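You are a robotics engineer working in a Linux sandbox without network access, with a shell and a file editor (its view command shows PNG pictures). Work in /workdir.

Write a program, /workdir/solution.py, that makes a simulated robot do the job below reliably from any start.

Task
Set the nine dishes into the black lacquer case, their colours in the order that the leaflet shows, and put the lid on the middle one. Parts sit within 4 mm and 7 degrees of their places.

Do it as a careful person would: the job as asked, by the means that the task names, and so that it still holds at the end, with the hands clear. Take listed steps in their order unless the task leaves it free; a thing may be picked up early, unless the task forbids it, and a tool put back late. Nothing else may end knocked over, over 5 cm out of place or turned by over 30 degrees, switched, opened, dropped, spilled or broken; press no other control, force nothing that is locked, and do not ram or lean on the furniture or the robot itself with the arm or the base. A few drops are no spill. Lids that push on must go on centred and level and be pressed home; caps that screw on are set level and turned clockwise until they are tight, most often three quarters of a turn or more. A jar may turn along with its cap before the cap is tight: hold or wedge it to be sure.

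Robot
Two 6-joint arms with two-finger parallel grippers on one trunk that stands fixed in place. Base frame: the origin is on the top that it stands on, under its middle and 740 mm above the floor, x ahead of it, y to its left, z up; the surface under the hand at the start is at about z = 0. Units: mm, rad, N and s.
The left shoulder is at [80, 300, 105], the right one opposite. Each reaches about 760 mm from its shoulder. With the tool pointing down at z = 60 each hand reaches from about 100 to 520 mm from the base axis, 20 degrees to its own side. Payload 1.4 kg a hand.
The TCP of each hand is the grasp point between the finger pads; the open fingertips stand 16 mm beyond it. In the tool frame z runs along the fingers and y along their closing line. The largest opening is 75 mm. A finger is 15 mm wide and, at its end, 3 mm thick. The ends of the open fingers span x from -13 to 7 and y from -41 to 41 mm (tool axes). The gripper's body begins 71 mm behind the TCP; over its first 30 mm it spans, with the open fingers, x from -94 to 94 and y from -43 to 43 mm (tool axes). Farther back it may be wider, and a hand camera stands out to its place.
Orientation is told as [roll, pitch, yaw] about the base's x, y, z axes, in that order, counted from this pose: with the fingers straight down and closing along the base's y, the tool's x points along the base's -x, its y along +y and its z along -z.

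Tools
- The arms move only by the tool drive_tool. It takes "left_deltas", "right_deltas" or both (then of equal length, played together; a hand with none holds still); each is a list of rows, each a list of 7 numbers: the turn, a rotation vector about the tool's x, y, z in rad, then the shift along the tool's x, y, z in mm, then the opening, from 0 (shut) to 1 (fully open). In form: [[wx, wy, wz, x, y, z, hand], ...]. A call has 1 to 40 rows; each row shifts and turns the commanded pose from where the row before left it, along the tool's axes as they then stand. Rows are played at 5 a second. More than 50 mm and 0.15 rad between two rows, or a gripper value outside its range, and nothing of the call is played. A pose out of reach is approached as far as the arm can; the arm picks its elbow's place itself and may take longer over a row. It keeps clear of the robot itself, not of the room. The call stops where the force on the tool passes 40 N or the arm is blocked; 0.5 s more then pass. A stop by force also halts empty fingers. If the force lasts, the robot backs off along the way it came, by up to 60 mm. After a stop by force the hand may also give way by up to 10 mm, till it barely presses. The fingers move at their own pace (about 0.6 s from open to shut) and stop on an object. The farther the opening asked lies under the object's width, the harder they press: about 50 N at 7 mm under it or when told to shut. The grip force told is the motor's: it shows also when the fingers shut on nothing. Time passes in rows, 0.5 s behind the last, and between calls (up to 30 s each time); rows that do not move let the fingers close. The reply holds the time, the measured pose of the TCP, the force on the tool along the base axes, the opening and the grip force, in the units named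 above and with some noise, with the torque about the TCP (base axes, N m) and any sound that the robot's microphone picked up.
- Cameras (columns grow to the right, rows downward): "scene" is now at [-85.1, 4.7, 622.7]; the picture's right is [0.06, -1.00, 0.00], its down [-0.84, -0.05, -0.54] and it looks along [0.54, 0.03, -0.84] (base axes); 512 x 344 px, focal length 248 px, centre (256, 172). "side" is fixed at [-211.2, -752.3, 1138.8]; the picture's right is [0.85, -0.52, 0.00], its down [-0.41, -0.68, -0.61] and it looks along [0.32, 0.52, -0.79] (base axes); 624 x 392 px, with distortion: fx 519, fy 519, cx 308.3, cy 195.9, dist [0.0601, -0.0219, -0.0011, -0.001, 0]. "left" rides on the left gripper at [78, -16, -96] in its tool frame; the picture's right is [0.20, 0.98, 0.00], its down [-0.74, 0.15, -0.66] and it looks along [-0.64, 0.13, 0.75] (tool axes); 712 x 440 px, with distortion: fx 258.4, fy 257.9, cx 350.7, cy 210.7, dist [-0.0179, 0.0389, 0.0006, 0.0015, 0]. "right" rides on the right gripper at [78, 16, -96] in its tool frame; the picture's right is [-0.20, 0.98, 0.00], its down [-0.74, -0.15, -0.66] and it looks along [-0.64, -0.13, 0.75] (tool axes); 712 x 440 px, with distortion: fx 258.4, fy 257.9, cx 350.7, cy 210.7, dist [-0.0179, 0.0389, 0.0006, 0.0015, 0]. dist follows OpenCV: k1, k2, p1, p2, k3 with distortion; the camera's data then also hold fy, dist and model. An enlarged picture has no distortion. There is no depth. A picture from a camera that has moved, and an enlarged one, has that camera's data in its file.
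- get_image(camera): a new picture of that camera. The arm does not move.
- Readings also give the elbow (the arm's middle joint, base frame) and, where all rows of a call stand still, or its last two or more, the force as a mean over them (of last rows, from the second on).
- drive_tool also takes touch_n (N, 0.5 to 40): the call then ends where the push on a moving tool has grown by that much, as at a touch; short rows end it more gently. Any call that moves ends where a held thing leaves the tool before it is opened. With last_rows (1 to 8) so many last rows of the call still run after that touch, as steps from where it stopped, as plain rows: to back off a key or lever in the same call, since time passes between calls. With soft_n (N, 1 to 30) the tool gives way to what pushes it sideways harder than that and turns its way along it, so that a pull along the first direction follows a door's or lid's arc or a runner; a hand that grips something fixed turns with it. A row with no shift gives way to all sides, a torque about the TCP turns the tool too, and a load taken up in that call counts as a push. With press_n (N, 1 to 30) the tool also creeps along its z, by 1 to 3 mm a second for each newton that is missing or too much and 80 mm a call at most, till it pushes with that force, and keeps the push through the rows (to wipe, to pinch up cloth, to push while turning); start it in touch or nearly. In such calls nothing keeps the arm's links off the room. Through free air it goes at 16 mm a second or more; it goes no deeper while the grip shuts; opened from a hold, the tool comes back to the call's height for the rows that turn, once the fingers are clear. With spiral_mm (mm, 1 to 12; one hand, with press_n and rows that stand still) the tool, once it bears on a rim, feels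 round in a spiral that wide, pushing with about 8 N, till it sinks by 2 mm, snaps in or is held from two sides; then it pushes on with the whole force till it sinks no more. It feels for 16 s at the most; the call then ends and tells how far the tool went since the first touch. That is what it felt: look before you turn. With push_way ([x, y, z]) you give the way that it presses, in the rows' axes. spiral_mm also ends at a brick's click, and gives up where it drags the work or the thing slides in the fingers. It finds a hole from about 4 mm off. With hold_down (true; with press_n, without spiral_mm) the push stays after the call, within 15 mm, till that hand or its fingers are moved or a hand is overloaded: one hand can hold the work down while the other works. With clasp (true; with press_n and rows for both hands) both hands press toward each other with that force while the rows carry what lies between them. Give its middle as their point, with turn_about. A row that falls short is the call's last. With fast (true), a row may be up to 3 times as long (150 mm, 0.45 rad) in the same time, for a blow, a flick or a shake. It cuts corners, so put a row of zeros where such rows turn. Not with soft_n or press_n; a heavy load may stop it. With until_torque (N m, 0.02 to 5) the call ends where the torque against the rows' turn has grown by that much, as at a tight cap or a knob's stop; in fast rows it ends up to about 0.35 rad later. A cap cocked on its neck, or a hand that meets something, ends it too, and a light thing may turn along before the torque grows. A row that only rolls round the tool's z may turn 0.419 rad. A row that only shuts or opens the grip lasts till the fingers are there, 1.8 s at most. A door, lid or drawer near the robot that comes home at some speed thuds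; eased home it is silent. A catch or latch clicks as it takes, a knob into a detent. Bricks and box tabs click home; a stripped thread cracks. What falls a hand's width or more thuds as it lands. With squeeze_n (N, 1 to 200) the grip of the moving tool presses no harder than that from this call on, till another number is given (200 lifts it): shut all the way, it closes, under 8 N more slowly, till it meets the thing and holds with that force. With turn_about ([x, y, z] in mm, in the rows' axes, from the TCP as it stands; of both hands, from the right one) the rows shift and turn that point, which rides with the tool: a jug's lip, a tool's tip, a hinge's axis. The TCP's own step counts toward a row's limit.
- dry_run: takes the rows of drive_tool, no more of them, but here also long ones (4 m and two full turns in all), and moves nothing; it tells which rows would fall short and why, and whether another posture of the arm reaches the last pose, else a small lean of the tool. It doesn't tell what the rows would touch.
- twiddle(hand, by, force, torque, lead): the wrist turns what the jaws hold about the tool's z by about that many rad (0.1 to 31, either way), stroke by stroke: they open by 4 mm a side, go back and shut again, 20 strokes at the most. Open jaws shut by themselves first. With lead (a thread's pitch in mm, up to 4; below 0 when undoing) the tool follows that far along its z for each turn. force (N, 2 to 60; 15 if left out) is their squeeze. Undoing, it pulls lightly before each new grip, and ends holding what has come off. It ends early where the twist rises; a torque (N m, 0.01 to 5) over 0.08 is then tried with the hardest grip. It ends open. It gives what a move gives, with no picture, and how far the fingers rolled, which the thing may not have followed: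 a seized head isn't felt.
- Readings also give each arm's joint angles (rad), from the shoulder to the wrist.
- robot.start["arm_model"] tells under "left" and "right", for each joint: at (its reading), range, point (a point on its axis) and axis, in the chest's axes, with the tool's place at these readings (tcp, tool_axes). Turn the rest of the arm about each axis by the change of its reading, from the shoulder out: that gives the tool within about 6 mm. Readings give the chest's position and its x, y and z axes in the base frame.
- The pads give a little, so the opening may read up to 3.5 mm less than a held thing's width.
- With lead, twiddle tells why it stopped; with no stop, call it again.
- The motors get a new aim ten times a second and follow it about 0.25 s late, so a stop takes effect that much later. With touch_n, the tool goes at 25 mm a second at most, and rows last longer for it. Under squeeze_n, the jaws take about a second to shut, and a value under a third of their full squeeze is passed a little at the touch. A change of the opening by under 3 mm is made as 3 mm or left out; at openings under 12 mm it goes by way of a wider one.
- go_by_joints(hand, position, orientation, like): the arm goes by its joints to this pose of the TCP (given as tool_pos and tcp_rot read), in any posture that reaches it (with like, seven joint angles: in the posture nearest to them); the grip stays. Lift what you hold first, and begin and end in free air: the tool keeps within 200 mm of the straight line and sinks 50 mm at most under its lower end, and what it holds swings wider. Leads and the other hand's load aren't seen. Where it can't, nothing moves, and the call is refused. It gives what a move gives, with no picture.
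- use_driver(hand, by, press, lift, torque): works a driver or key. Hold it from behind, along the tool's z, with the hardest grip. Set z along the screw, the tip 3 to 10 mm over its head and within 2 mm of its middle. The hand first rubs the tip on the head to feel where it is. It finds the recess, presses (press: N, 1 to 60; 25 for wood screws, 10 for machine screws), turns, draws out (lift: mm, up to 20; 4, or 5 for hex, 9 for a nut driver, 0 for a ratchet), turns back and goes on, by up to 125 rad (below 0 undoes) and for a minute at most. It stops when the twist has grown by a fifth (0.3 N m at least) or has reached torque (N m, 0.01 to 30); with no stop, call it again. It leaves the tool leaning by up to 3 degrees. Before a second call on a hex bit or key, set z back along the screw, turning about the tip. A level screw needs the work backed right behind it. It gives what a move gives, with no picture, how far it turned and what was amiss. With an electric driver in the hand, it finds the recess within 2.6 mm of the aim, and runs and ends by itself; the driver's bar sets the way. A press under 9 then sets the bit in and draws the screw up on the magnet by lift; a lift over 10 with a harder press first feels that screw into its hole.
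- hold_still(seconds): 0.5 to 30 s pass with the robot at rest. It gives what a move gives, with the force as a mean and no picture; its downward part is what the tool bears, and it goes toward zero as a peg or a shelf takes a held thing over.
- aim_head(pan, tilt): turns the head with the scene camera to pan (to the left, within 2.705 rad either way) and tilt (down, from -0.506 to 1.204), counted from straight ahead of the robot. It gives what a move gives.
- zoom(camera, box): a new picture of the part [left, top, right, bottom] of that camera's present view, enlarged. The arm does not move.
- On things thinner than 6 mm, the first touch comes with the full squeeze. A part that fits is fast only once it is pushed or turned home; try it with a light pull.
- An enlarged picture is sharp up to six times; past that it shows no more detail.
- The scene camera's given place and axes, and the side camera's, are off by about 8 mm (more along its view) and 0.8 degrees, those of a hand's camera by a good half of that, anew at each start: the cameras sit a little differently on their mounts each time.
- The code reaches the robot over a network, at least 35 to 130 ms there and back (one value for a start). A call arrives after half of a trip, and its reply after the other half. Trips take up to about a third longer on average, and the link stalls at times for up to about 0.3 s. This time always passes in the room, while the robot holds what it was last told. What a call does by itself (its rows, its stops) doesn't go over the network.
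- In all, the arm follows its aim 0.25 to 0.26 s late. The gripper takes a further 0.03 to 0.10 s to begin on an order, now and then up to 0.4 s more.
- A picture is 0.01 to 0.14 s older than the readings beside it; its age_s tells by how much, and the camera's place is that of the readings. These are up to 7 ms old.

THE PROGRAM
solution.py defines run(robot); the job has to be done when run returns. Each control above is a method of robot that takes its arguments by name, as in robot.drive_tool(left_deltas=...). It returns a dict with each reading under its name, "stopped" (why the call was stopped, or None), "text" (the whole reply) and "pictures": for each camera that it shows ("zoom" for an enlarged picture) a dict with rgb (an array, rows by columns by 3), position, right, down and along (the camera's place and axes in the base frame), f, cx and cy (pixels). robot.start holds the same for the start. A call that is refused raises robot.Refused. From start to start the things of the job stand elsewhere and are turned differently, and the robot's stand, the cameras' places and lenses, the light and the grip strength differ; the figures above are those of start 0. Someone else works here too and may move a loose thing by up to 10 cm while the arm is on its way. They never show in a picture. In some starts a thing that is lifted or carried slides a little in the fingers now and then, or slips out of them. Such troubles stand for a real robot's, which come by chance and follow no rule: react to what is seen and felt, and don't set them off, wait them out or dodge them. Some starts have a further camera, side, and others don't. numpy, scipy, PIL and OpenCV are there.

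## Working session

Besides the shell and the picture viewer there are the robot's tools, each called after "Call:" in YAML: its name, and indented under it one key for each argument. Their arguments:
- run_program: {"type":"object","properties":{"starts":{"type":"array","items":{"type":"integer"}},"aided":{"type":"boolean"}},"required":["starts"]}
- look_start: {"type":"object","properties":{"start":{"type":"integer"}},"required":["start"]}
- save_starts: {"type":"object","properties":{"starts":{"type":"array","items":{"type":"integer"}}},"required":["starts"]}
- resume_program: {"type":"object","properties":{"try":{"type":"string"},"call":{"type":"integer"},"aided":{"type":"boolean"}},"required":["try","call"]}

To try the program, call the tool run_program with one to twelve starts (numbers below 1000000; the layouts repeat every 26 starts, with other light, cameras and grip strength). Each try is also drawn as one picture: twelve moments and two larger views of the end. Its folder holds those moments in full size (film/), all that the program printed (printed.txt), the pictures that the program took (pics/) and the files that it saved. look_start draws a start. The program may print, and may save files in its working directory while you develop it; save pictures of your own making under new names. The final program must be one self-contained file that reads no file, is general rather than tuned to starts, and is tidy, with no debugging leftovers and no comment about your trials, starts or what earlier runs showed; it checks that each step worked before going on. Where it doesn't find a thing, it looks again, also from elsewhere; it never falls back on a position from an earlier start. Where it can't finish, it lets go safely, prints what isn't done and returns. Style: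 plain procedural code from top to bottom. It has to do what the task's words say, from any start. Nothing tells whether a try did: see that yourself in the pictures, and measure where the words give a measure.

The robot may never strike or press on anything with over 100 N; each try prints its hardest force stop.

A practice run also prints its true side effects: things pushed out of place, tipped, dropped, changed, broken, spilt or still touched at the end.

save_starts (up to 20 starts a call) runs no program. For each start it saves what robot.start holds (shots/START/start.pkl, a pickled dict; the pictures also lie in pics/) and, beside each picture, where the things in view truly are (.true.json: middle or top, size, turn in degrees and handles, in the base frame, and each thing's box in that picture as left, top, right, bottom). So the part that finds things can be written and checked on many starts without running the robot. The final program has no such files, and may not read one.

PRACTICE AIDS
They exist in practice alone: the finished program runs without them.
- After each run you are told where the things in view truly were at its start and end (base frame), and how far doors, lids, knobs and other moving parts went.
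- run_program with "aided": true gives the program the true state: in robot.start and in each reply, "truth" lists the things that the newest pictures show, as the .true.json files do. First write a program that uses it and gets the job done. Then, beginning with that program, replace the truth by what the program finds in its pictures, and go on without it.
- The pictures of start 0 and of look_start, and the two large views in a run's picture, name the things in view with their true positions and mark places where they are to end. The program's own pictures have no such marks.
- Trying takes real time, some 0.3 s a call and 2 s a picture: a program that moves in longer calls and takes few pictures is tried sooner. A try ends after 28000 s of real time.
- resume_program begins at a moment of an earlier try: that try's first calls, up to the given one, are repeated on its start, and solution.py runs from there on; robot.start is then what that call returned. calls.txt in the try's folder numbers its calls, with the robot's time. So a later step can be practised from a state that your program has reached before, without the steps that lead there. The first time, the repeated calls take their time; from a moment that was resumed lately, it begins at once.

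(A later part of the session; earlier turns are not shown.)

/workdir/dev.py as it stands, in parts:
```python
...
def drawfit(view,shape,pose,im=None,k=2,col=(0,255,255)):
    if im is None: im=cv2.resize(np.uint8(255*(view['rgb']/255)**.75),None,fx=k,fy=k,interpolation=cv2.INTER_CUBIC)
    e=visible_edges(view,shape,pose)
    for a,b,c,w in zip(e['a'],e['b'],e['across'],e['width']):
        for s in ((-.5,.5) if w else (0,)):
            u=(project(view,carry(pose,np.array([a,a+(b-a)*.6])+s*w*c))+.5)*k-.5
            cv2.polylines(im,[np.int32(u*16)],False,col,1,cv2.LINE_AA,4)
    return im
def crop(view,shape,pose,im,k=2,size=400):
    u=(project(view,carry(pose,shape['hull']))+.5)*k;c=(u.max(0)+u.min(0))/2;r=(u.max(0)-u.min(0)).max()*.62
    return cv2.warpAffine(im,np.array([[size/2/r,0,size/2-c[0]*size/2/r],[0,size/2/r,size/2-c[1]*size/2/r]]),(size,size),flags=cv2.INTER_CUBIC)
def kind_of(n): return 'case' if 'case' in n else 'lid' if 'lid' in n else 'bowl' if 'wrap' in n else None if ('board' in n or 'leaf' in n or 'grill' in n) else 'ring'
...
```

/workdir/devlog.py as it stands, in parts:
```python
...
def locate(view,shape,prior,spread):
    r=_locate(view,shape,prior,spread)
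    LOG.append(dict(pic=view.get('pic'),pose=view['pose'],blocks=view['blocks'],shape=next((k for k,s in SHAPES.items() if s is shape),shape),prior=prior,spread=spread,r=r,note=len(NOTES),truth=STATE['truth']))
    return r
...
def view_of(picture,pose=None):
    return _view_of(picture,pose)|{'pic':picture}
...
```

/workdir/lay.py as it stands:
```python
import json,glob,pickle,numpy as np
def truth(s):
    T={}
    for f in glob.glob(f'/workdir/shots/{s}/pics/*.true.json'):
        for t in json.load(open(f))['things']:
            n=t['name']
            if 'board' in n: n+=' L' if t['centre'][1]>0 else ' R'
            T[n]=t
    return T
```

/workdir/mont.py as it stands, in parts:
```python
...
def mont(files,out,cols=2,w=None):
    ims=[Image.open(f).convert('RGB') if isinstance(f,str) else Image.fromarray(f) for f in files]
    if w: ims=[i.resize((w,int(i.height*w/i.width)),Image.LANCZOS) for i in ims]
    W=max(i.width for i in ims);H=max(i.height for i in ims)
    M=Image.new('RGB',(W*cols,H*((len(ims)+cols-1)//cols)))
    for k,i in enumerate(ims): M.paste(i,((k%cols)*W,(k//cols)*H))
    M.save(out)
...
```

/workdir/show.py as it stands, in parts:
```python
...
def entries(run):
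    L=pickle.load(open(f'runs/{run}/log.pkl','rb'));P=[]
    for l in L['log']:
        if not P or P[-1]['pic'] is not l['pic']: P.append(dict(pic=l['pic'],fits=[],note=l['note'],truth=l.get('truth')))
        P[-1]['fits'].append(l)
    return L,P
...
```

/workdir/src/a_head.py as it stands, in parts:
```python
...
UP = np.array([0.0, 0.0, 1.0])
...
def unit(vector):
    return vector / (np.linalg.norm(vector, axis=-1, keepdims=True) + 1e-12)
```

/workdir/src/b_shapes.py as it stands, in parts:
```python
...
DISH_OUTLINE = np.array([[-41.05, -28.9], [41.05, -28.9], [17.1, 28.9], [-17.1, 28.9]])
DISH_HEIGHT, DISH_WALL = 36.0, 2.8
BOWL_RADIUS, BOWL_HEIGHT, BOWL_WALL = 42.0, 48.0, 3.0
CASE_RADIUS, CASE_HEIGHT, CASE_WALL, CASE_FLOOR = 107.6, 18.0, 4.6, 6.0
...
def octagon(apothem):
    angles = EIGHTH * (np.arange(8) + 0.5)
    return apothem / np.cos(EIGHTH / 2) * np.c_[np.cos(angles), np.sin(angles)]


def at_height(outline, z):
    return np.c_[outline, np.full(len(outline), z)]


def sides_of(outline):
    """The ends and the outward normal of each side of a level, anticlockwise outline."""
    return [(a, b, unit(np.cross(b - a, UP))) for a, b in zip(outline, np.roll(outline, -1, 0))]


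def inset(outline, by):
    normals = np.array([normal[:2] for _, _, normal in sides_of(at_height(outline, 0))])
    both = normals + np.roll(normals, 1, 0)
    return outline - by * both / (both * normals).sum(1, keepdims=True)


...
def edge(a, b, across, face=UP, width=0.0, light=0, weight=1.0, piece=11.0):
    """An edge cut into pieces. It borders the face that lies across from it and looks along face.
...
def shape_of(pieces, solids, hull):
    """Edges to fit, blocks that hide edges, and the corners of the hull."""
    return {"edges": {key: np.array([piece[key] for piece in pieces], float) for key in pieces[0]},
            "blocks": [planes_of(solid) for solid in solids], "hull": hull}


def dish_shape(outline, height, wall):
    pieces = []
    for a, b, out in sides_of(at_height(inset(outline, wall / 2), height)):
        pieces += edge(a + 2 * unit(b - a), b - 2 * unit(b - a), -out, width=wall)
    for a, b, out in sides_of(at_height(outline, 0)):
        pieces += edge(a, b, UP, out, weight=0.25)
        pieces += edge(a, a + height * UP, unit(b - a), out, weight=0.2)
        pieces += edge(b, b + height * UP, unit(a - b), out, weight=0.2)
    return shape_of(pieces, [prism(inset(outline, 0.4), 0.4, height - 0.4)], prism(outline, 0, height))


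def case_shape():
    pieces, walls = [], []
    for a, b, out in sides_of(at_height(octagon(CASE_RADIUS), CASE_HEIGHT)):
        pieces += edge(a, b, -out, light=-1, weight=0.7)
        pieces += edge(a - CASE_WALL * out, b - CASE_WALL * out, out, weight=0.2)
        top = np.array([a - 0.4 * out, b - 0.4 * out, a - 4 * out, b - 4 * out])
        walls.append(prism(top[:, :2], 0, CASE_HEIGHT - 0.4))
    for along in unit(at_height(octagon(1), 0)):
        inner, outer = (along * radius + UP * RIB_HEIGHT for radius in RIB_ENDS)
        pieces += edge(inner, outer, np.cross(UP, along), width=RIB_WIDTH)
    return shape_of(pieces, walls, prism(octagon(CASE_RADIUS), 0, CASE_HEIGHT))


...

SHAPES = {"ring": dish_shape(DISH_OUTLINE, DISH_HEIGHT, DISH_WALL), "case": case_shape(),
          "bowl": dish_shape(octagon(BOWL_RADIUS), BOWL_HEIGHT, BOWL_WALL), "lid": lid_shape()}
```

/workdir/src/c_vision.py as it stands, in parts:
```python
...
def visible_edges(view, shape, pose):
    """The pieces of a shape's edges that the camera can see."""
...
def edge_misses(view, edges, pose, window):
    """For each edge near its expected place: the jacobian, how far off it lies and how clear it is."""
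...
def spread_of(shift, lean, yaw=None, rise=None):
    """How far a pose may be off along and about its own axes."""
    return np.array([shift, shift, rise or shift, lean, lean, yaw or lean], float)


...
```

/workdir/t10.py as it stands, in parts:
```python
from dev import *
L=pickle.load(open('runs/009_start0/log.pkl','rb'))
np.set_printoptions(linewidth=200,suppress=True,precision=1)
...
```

View /workdir/m1.png

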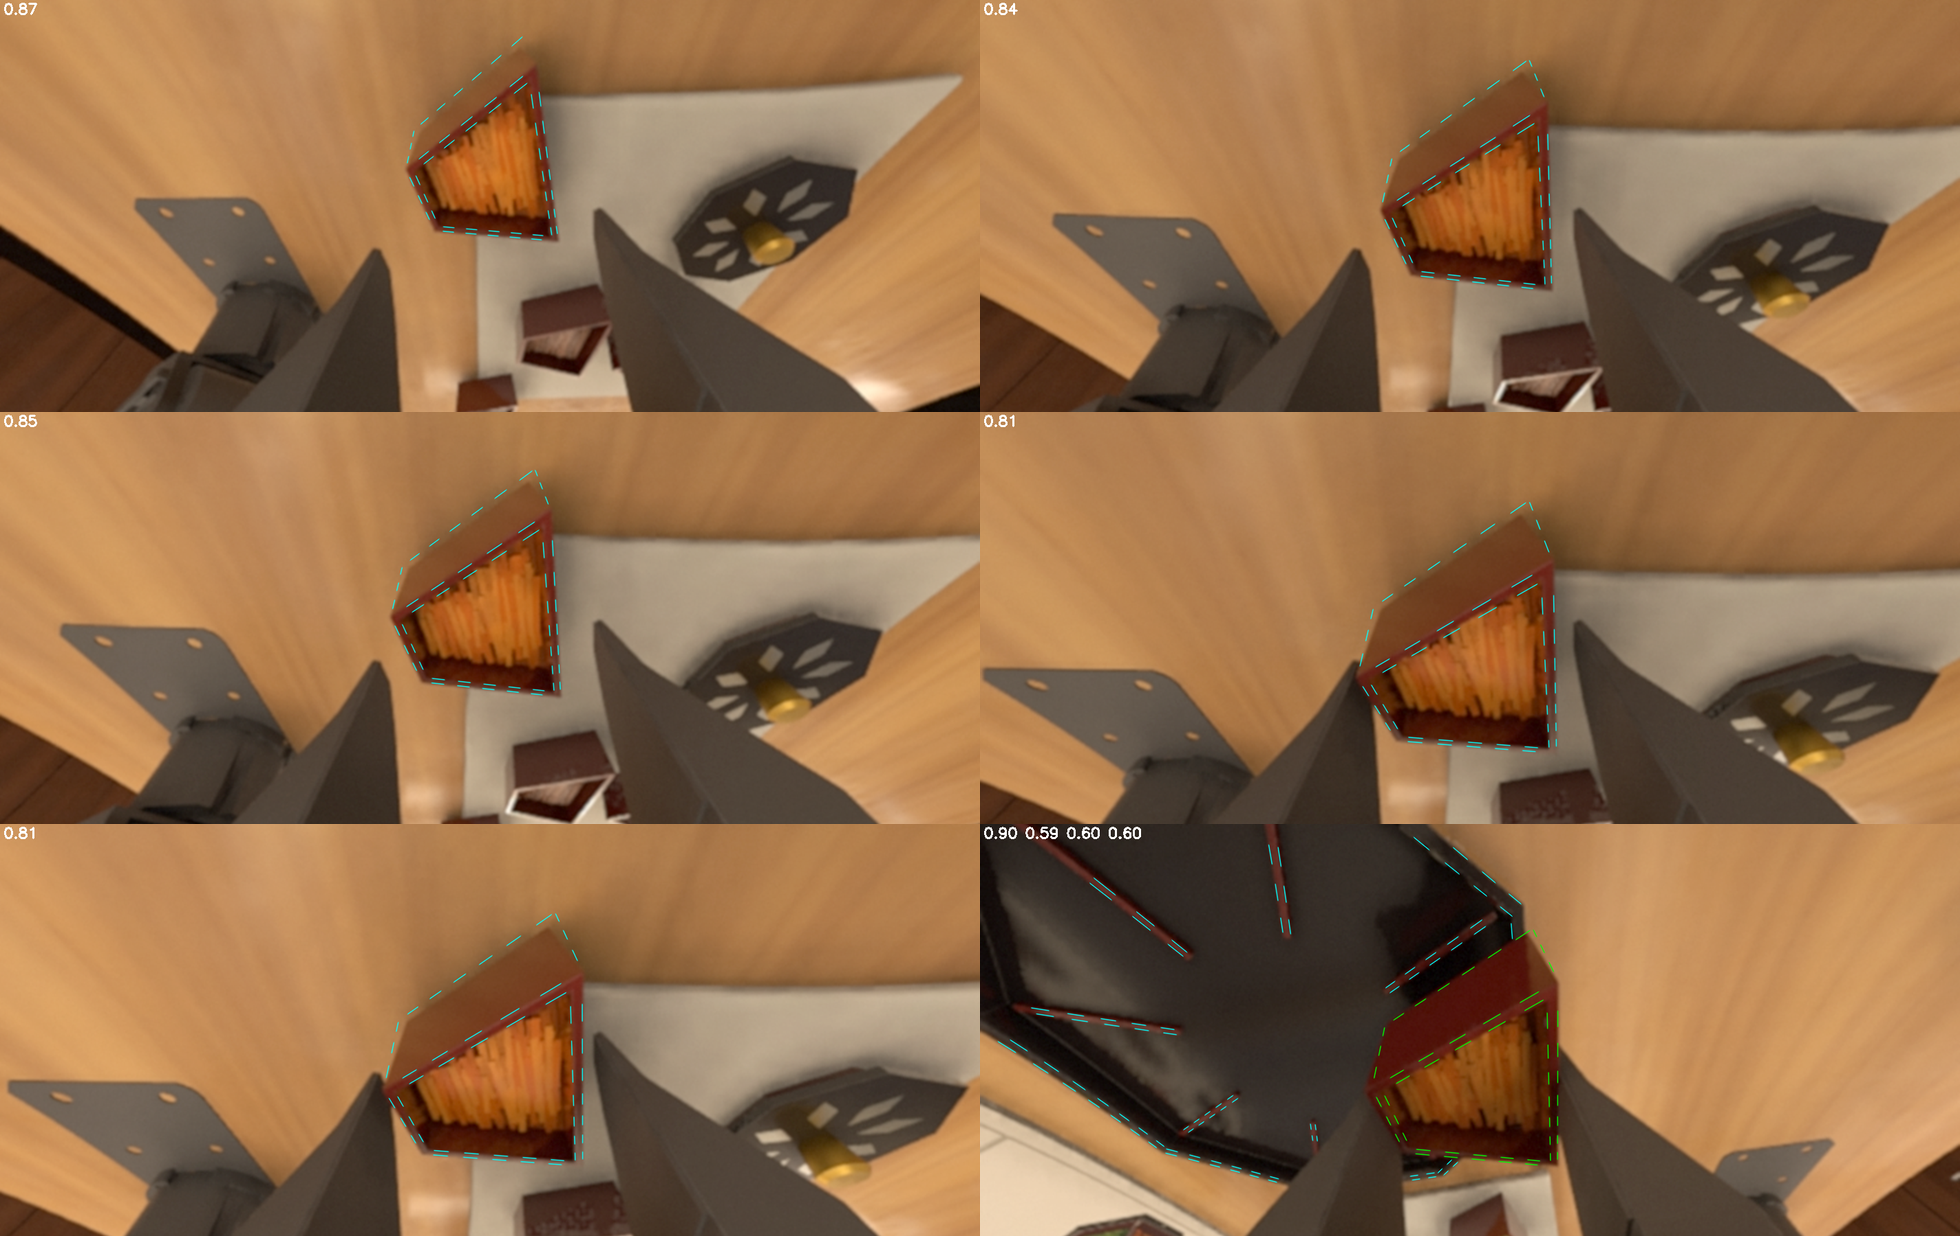

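```bash
cd /workdir; cat > t13.py <<'E'
from show import *
from lay import truth
print({(kind_of(n),tuple(t['size'])) for s in range(32) for n,t in truth(s).items()})
ims=[]
for run,idx in (('010_start12',(5,8,11,15)),('010_start3',(3,4)),('010_start12',(85,88,96))):
    L,P=entries(run);p=P[idx[0]]['pic'];print(run,p['f'],p['fy'],p['cx'],p['cy'],p['dist'],p['rgb'].shape)
    for i in idx:
        l=max([l for l in P[i]['fits'] if l['shape']=='ring'],key=lambda l:l['r'][1])
        v=view_of(l['pic'],l['pose']);v['blocks']=l['blocks']
        ims.append(crop(v,SHAPES['ring'],l['r'][0],drawfit(v,SHAPES['ring'],l['r'][0],None,5),5,640))
mont(ims,'m1.png',3)
E
python3 t13.py
```

```text
{(None, (420.0, 193.0, 265.0)), ('lid', (84.0, 84.0, 32.0)), ('case', (215.0, 215.0, 18.0)), ('ring', (82.0, 58.0, 36.0)), (None, (320.0, 210.0, 8.0)), (None, (200.0, 120.0, 114.0)), ('bowl', (84.0, 84.0, 48.0))}
010_start12 258.4 257.9 350.7 210.7 [-0.0179  0.0389  0.0006  0.0015  0.    ] (440, 712, 3)
010_start3 258.4 257.9 350.7 210.7 [-0.0179  0.0389  0.0006  0.0015  0.    ] (440, 712, 3)
010_start12 258.4 257.9 350.7 210.7 [-0.0179  0.0389  0.0006  0.0015  0.    ] (440, 712, 3)
```

View /workdir/m1.png

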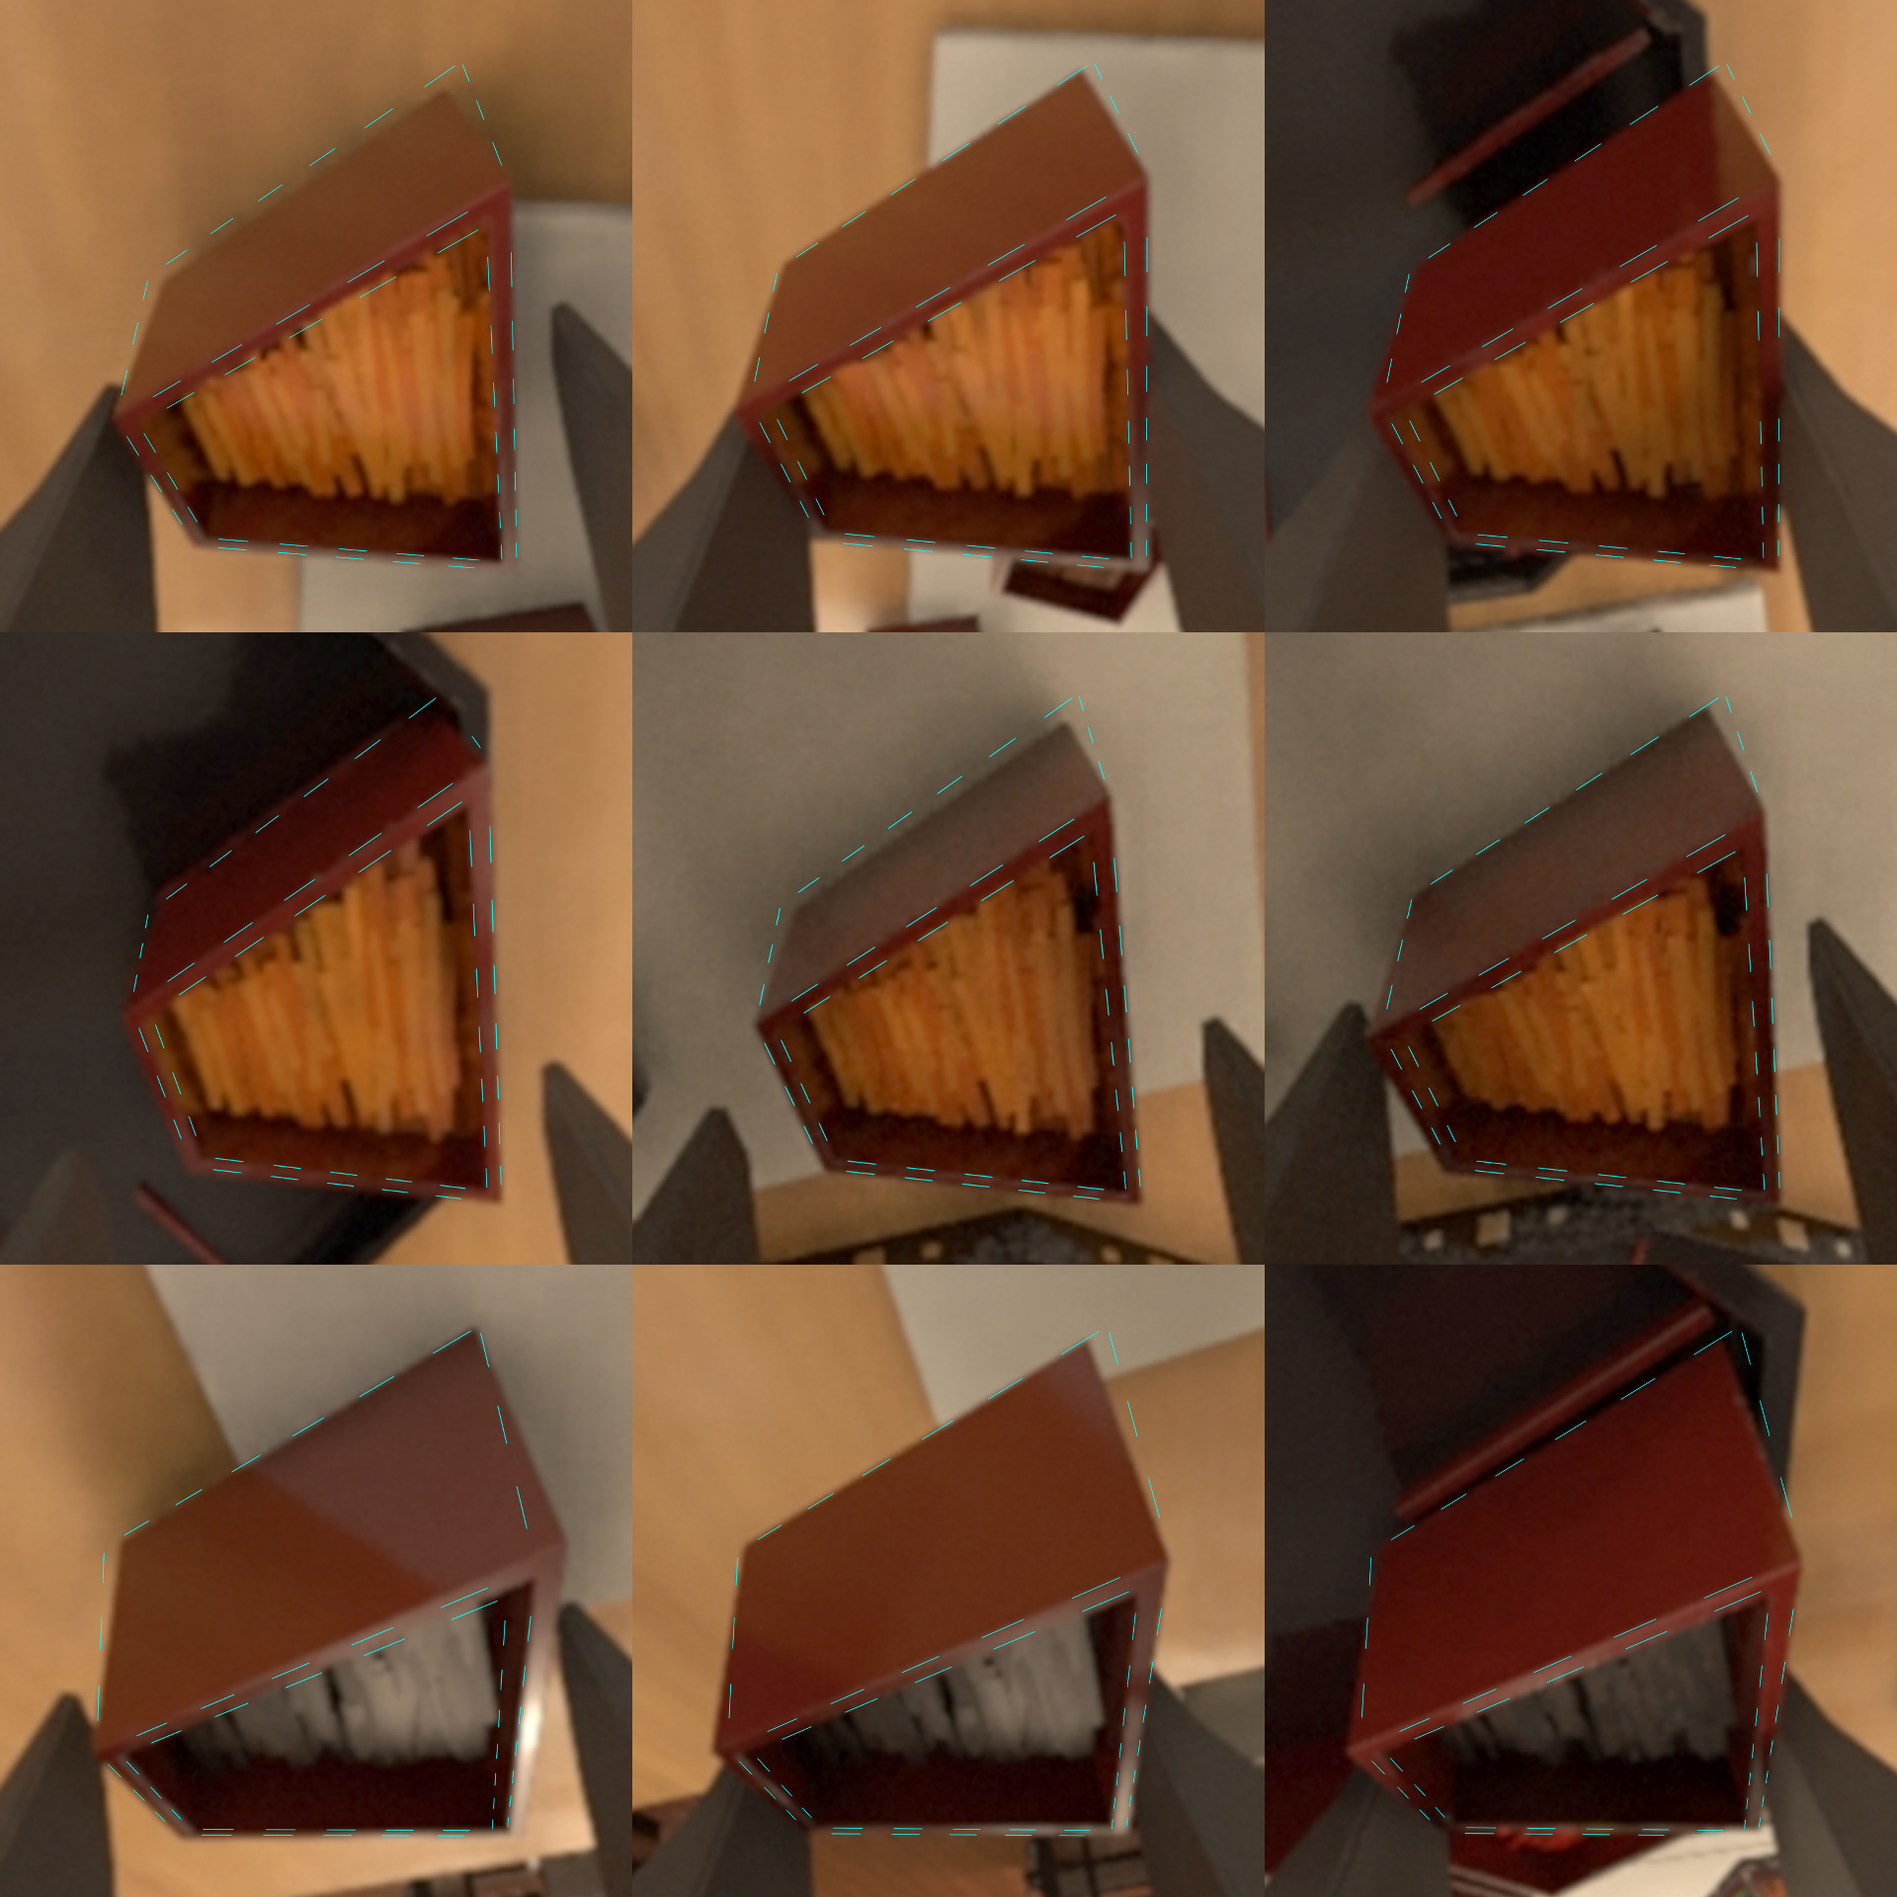

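```bash
cd /workdir; cat bundle.py; cat > t14.py <<'E'
from show import *
ims=[]
for run,kind,n in (('010_start12','bowl',3),('010_start0','bowl',3),('010_start0','lid',3)):
    L,P=entries(run);F=[l for p in P for l in p['fits'][:1] if l['shape']==kind]
    for l in F[:n] if kind=='bowl' else F[1:4]:
        v=view_of(l['pic'],l['pose']);v['blocks']=l['blocks']
        ims.append(crop(v,SHAPES[kind],l['r'][0],drawfit(v,SHAPES[kind],l['r'][0],None,5),5,640))
mont(ims,'m1.png',3)
E
python3 t14.py
```

```text
from dev import *
V=[v for v in pickle.load(open('V.pkl','rb'))]
PRI=dict(dish_wide=(41,.25),dish_deep=(29,.25),dish_high=(36,.3),bowl=(42,.1),bowl_high=(48,.3),case_high=(18,.3),case=(107.3,.05),lid=(42,.1),lid_top=(10,.01))
KEYS={'ring':['dish_wide','dish_deep','dish_narrow','dish_high','wall'],'bowl':['bowl','bowl_high','bwall'],'case':['case','case_high','rib_top','rib','cwall'],'lid':['lid','d0','d1','d2','dw']}
def misses2(view,edges,pose,window):
    return edge_misses(view,edges,pose,window)
for kind in sys.argv[1:]:
  for cams in (('left','right'),('scene',)):
    vs=[v for v in V if v['k']==kind and v['q']>.6 and v['l']['cam'] in cams]
    for v in vs: v['view']=view_of(v['l']['pic'])
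    keys=KEYS[kind]
    for it in range(5):
        sh=shapes()[kind];n=len(sh['edges']['a']);sh['edges']['i']=np.arange(n)
        D=[]
        for k in keys:
            G[k]+=1e-3;s2=shapes()[kind]['edges'];G[k]-=1e-3
            D.append((((s2['a']+s2['b'])-(sh['edges']['a']+sh['edges']['b']))/2e-3,(s2['width']-sh['edges']['width'])/1e-3))
        N=np.zeros((len(keys),)*2);b=np.zeros(len(keys));res=[]
        for v in vs:
            p,q,c=locate(v['view'],sh,v['pose'],spread_of(2,.02));v['pose']=p;v['q2']=q
            e=visible_edges(v['view'],sh,p);J,m,w,fit=edge_misses(v['view'],e,p,2.0);i=np.tile(e['i'].astype(int),2)
            side=np.repeat([-1,1],len(e['a']));ac=np.tile(e['across'],(2,1))
            Jg=np.stack([(J[:,:3]*(d[i]+side[:,None]*ac*dw[i][:,None]/2)).sum(1) for d,dw in D],1)
            w=w/(1+(m/.7)**2)/.6**2*.2
            A=(J.T*w)@J+np.diag([1e-4]*3+[1]*3);B=(J.T*w)@Jg;Ai=np.linalg.inv(A)
            N+=(Jg.T*w)@Jg-B.T@Ai@B;b+=Jg.T@(w*m)-B.T@Ai@(J.T@(w*m));res+=list(m[w>.05])
        for j,k in enumerate(keys):
            mu,sd=PRI.get(k,(G[k],3));N[j,j]+=sd**-2;b[j]+=(mu-G[k])/sd**2
        d=np.linalg.solve(N,b)
        for k,x in zip(keys,d): G[k]+=x
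    print(kind,cams,len(vs),{k:(round(G[k],2),round(s,2)) for k,s in zip(keys,np.sqrt(np.diag(np.linalg.inv(N))))},'res',np.median(np.abs(res)).round(2),'q',np.median([v['q2'] for v in vs]).round(2))
```

View /workdir/m1.png

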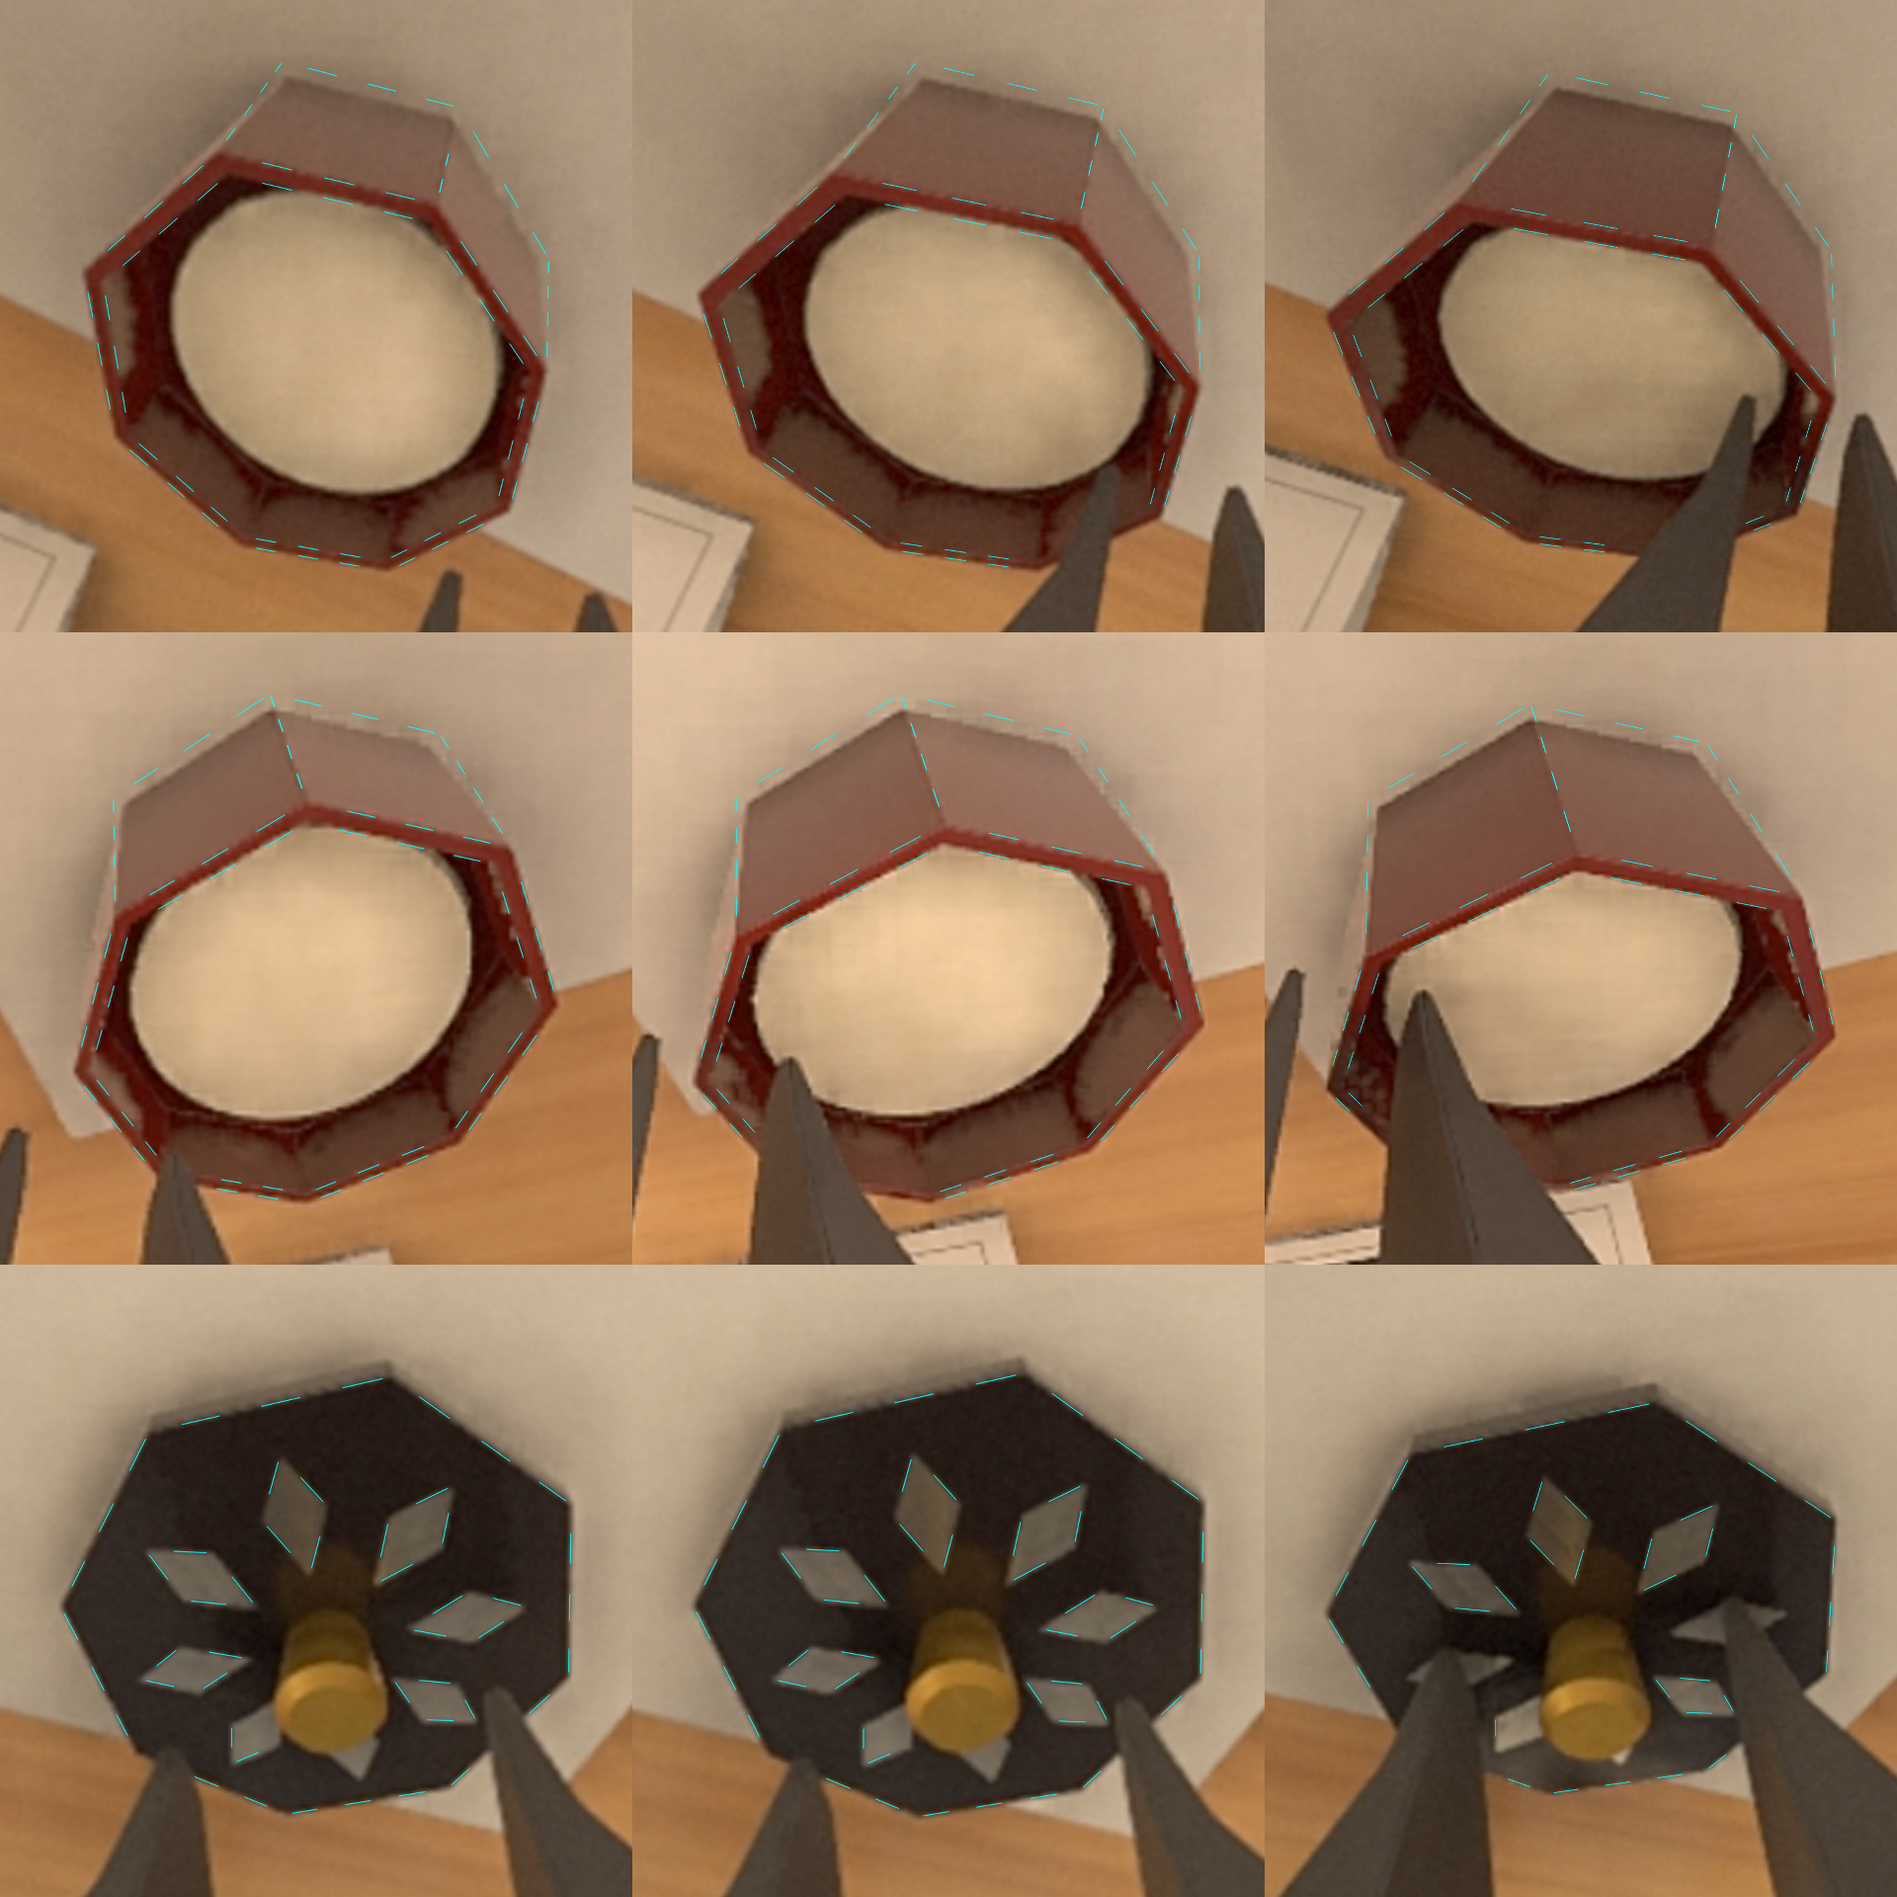

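```bash
cd /workdir; python3 - <<'E'
s=open('src/b_shapes.py').read()
a=s.index('def dish_shape');b=s.index('def case_shape')
s=s[:a]+'''def dish_shape(outline, height, wall, taper):
    """A dish with this outline at its rim; its foot is narrower by the taper all round."""
    rim, foot = at_height(outline, height), at_height(inset(outline, taper), 0)
    pieces = []
    for a, b, out in sides_of(at_height(inset(outline, wall / 2), height)):
        pieces += edge(a + 2 * unit(b - a), b - 2 * unit(b - a), -out, width=wall)
    for (a, b, out), (above_a, above_b, _) in zip(sides_of(foot), sides_of(rim)):
        face = unit(out - UP * taper / height)
        pieces += edge(a, b, UP, face, weight=0.5)
        pieces += edge(a, above_a, unit(b - a), face, weight=0.35)
        pieces += edge(b, above_b, unit(a - b), face, weight=0.35)
    solid = np.r_[at_height(inset(outline, taper + 0.4), 0.4), at_height(inset(outline, 0.4), height - 0.4)]
    return shape_of(pieces, [solid], np.r_[foot, rim])


'''+s[b:]
s=s.replace('DISH_HEIGHT, DISH_WALL = 36.0, 2.8','DISH_HEIGHT, DISH_WALL, DISH_TAPER = 36.0, 2.8, 1.8').replace('BOWL_WALL = 42.0, 48.0, 3.0','BOWL_WALL, BOWL_TAPER = 42.0, 48.0, 3.0, 2.0')
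s=s.replace('DISH_HEIGHT, DISH_WALL), "case"','DISH_HEIGHT, DISH_WALL, DISH_TAPER), "case"').replace('BOWL_HEIGHT, BOWL_WALL), "lid"','BOWL_HEIGHT, BOWL_WALL, BOWL_TAPER), "lid"')
open('src/b_shapes.py','w').write(s)
E
cat > bundle2.py <<'E'
from show import *
G=dict(wide=41.05,deep=28.9,narrow=17.1,high=36,wall=2.8,taper=1.8,bowl=42.,bhigh=48.,bwall=3.,btaper=2.)
PRI=dict(wide=(41,.3),deep=(29,.15),high=(36,.15),bowl=(42,.05),bhigh=(48,.15))
KEYS={'ring':['wide','deep','narrow','high','wall','taper'],'bowl':['bowl','bhigh','bwall','btaper']}
def shape(kind):
    if kind=='ring': return dish_shape(np.array([[-G['wide'],-G['deep']],[G['wide'],-G['deep']],[G['narrow'],G['deep']],[-G['narrow'],G['deep']]]),G['high'],G['wall'],G['taper'])
    return dish_shape(octagon(G['bowl']),G['bhigh'],G['bwall'],G['btaper'])
V=[]
for run in('010_start0','010_start9','010_start12','009_start0'):
    L,P=entries(run)
    for p in P:
        l=p['fits'][0]
        if isinstance(l['shape'],str) and l['shape'] in KEYS and (run[:3]=='010' or l['shape']=='bowl'):
            v=view_of(l['pic'],l['pose']);v['blocks']=l['blocks'];V.append(dict(k=l['shape'],view=v,pose=l['r'][0],q=l['r'][1]))
for kind in sys.argv[1:]:
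    vs=[v for v in V if v['k']==kind];keys=KEYS[kind]
    for it in range(5):
        sh=shape(kind);n=len(sh['edges']['a']);sh['edges']['i']=np.arange(n);D=[]
        for k in keys:
            G[k]+=1e-3;s2=shape(kind)['edges'];G[k]-=1e-3
            D.append((((s2['a']+s2['b'])-(sh['edges']['a']+sh['edges']['b']))/2e-3,(s2['width']-sh['edges']['width'])/1e-3))
        N=np.zeros((len(keys),)*2);b=np.zeros(len(keys));res=[]
        for v in vs:
            p,q,c=locate(v['view'],sh,v['pose'],spread_of(3,.04));v['pose']=p;v['q2']=q
            e=visible_edges(v['view'],sh,p);J,m,w,fit=edge_misses(v['view'],e,p,2.0);i=np.tile(e['i'].astype(int),2)
            side=np.repeat([-1,1],len(e['a']));ac=np.tile(e['across'],(2,1))
            Jg=np.stack([(J[:,:3]*(d[i]+side[:,None]*ac*dw[i][:,None]/2)).sum(1) for d,dw in D],1)
            w=w/(1+(m/.5)**2)/.4**2*.2
            A=(J.T*w)@J+np.diag([1e-4]*3+[1]*3);B=(J.T*w)@Jg;Ai=np.linalg.inv(A)
            N+=(Jg.T*w)@Jg-B.T@Ai@B;b+=Jg.T@(w*m)-B.T@Ai@(J.T@(w*m));res+=list(m[w>.1])
        for j,k in enumerate(keys):
            mu,sd=PRI.get(k,(G[k],3));N[j,j]+=sd**-2;b[j]+=(mu-G[k])/sd**2
        d=np.linalg.solve(N,b)
        for k,x in zip(keys,d): G[k]+=x
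        print(kind,len(vs),{k:(round(float(G[k]),2),round(float(s),2)) for k,s in zip(keys,np.sqrt(np.diag(np.linalg.inv(N))))},'res',np.median(np.abs(res)).round(2),'q',np.percentile([v['q2'] for v in vs],[5,50]).round(2),np.percentile([v['q'] for v in vs],[5,50]).round(2))
E
time python3 bundle2.py ring bowl
```

```text
ring 120 {'wide': (41.2, 0.18), 'deep': (28.92, 0.1), 'narrow': (17.19, 0.1), 'high': (36.0, 0.13), 'wall': (2.8, 0.03), 'taper': (2.24, 0.11)} res 0.18 q [0.62 0.83] [0.52 0.78]
ring 120 {'wide': (41.26, 0.17), 'deep': (28.94, 0.1), 'narrow': (17.23, 0.1), 'high': (35.97, 0.12), 'wall': (2.81, 0.03), 'taper': (2.37, 0.08)} res 0.16 q [0.62 0.84] [0.52 0.78]
ring 120 {'wide': (41.29, 0.17), 'deep': (28.95, 0.09), 'narrow': (17.25, 0.1), 'high': (35.95, 0.12), 'wall': (2.81, 0.03), 'taper': (2.42, 0.08)} res 0.14 q [0.62 0.84] [0.52 0.78]
ring 120 {'wide': (41.3, 0.17), 'deep': (28.95, 0.09), 'narrow': (17.25, 0.1), 'high': (35.94, 0.12), 'wall': (2.81, 0.03), 'taper': (2.44, 0.08)} res 0.14 q [0.62 0.84] [0.52 0.78]
ring 120 {'wide': (41.31, 0.17), 'deep': (28.96, 0.09), 'narrow': (17.26, 0.1), 'high': (35.94, 0.12), 'wall': (2.81, 0.03), 'taper': (2.45, 0.08)} res 0.14 q [0.62 0.84] [0.52 0.78]
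bowl 25 {'bowl': (42.0, 0.05), 'bhigh': (47.99, 0.15), 'bwall': (2.93, 0.05), 'btaper': (2.13, 0.16)} res 0.17 q [0.83 0.9 ] [0.6 0.9]
bowl 25 {'bowl': (42.0, 0.05), 'bhigh': (47.99, 0.15), 'bwall': (2.86, 0.05), 'btaper': (2.19, 0.15)} res 0.18 q [0.83 0.9 ] [0.6 0.9]
bowl 25 {'bowl': (42.0, 0.05), 'bhigh': (47.99, 0.15), 'bwall': (2.79, 0.05), 'btaper': (2.2, 0.15)} res 0.18 q [0.83 0.9 ] [0.6 0.9]
bowl 25 {'bowl': (42.0, 0.05), 'bhigh': (47.99, 0.15), 'bwall': (2.72, 0.05), 'btaper': (2.19, 0.15)} res 0.18 q [0.84 0.9 ] [0.6 0.9]
bowl 25 {'bowl': (42.0, 0.05), 'bhigh': (47.99, 0.15), 'bwall': (2.66, 0.05), 'btaper': (2.17, 0.15)} res 0.17 q [0.83 0.91] [0.6 0.9]
real	0m34.000s
user	1m4.305s
sys	0m1.280s
```

```bash
cd /workdir; sed -i 's/^DISH_OUTLINE = .*/DISH_OUTLINE = np.array([[-41.3, -29.0], [41.3, -29.0], [17.3, 29.0], [-17.3, 29.0]])/; s/= 36.0, 2.8, 1.8/= 36.0, 2.8, 2.5/; s/= 42.0, 48.0, 3.0, 2.0/= 42.0, 48.0, 2.7, 2.2/; s/^RING_RADIUS = .*/RING_RADIUS = 74.0/' src/b_shapes.py
python3 show.py 010_start9 58 59 60 61 62 63; ls runs/010_start9/pics | tail -5; python3 - <<'E'
from show import *
L,P=entries('010_start9');np.set_printoptions(precision=3,suppress=True)
for m in L['moves'][-7:]: print(m['ok'],m['opening'],m['path'][-1],m['q'])
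for p in P[58:]: print([(t['centre'],t['tilt']) for t in p['truth'] if 'white' in t['name']],p['fits'][0]['r'][0][:3,3])
E
```

```text
216_right.png
218_right.json
218_right.png
221_right.json
221_right.png
True 74.9 [-0.166 -0.055  2.027  0.738  1.669  0.246] [-0.163 -0.052  2.026  0.737  1.67   0.249]
True 74.9 [-0.152 -0.027  2.109  0.617  1.709  0.239] [-0.151 -0.028  2.116  0.618  1.702  0.24 ]
True 74.9 [-0.159 -0.023  2.099  0.629  1.699  0.241] [-0.157 -0.017  2.093  0.633  1.7    0.237]
True 74.9 [-0.176  0.011  2.183  0.515  1.675  0.242] [-0.173  0.005  2.191  0.512  1.682  0.24 ]
True 74.9 [-0.184  0.016  2.184  0.5    1.668  0.222] [-0.182  0.019  2.182  0.504  1.673  0.225]
True 74.9 [-0.172  0.014  2.18   0.513  1.682  0.238] [-0.172  0.001  2.181  0.508  1.686  0.237]
False 4.0 [-0.171 -0.057  1.976  0.773  1.687  0.24 ] [-0.169 -0.067  2.016  0.731  1.691  0.244]
[([375.0, -363.0, 26.0], 0)] [ 379.266 -368.464    7.594]
[([375.0, -363.0, 26.0], 0)] [ 377.66  -366.1      7.934]
[([375.0, -363.0, 26.0], 0)] [ 376.592 -365.985    8.334]
[([375.0, -363.0, 26.0], 0)] [ 378.844 -368.478    7.112]
[([375.0, -363.0, 26.0], 0)] [ 377.785 -366.594    8.584]
[([375.0, -363.0, 26.0], 0)] [ 377.437 -365.09     8.781]
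```

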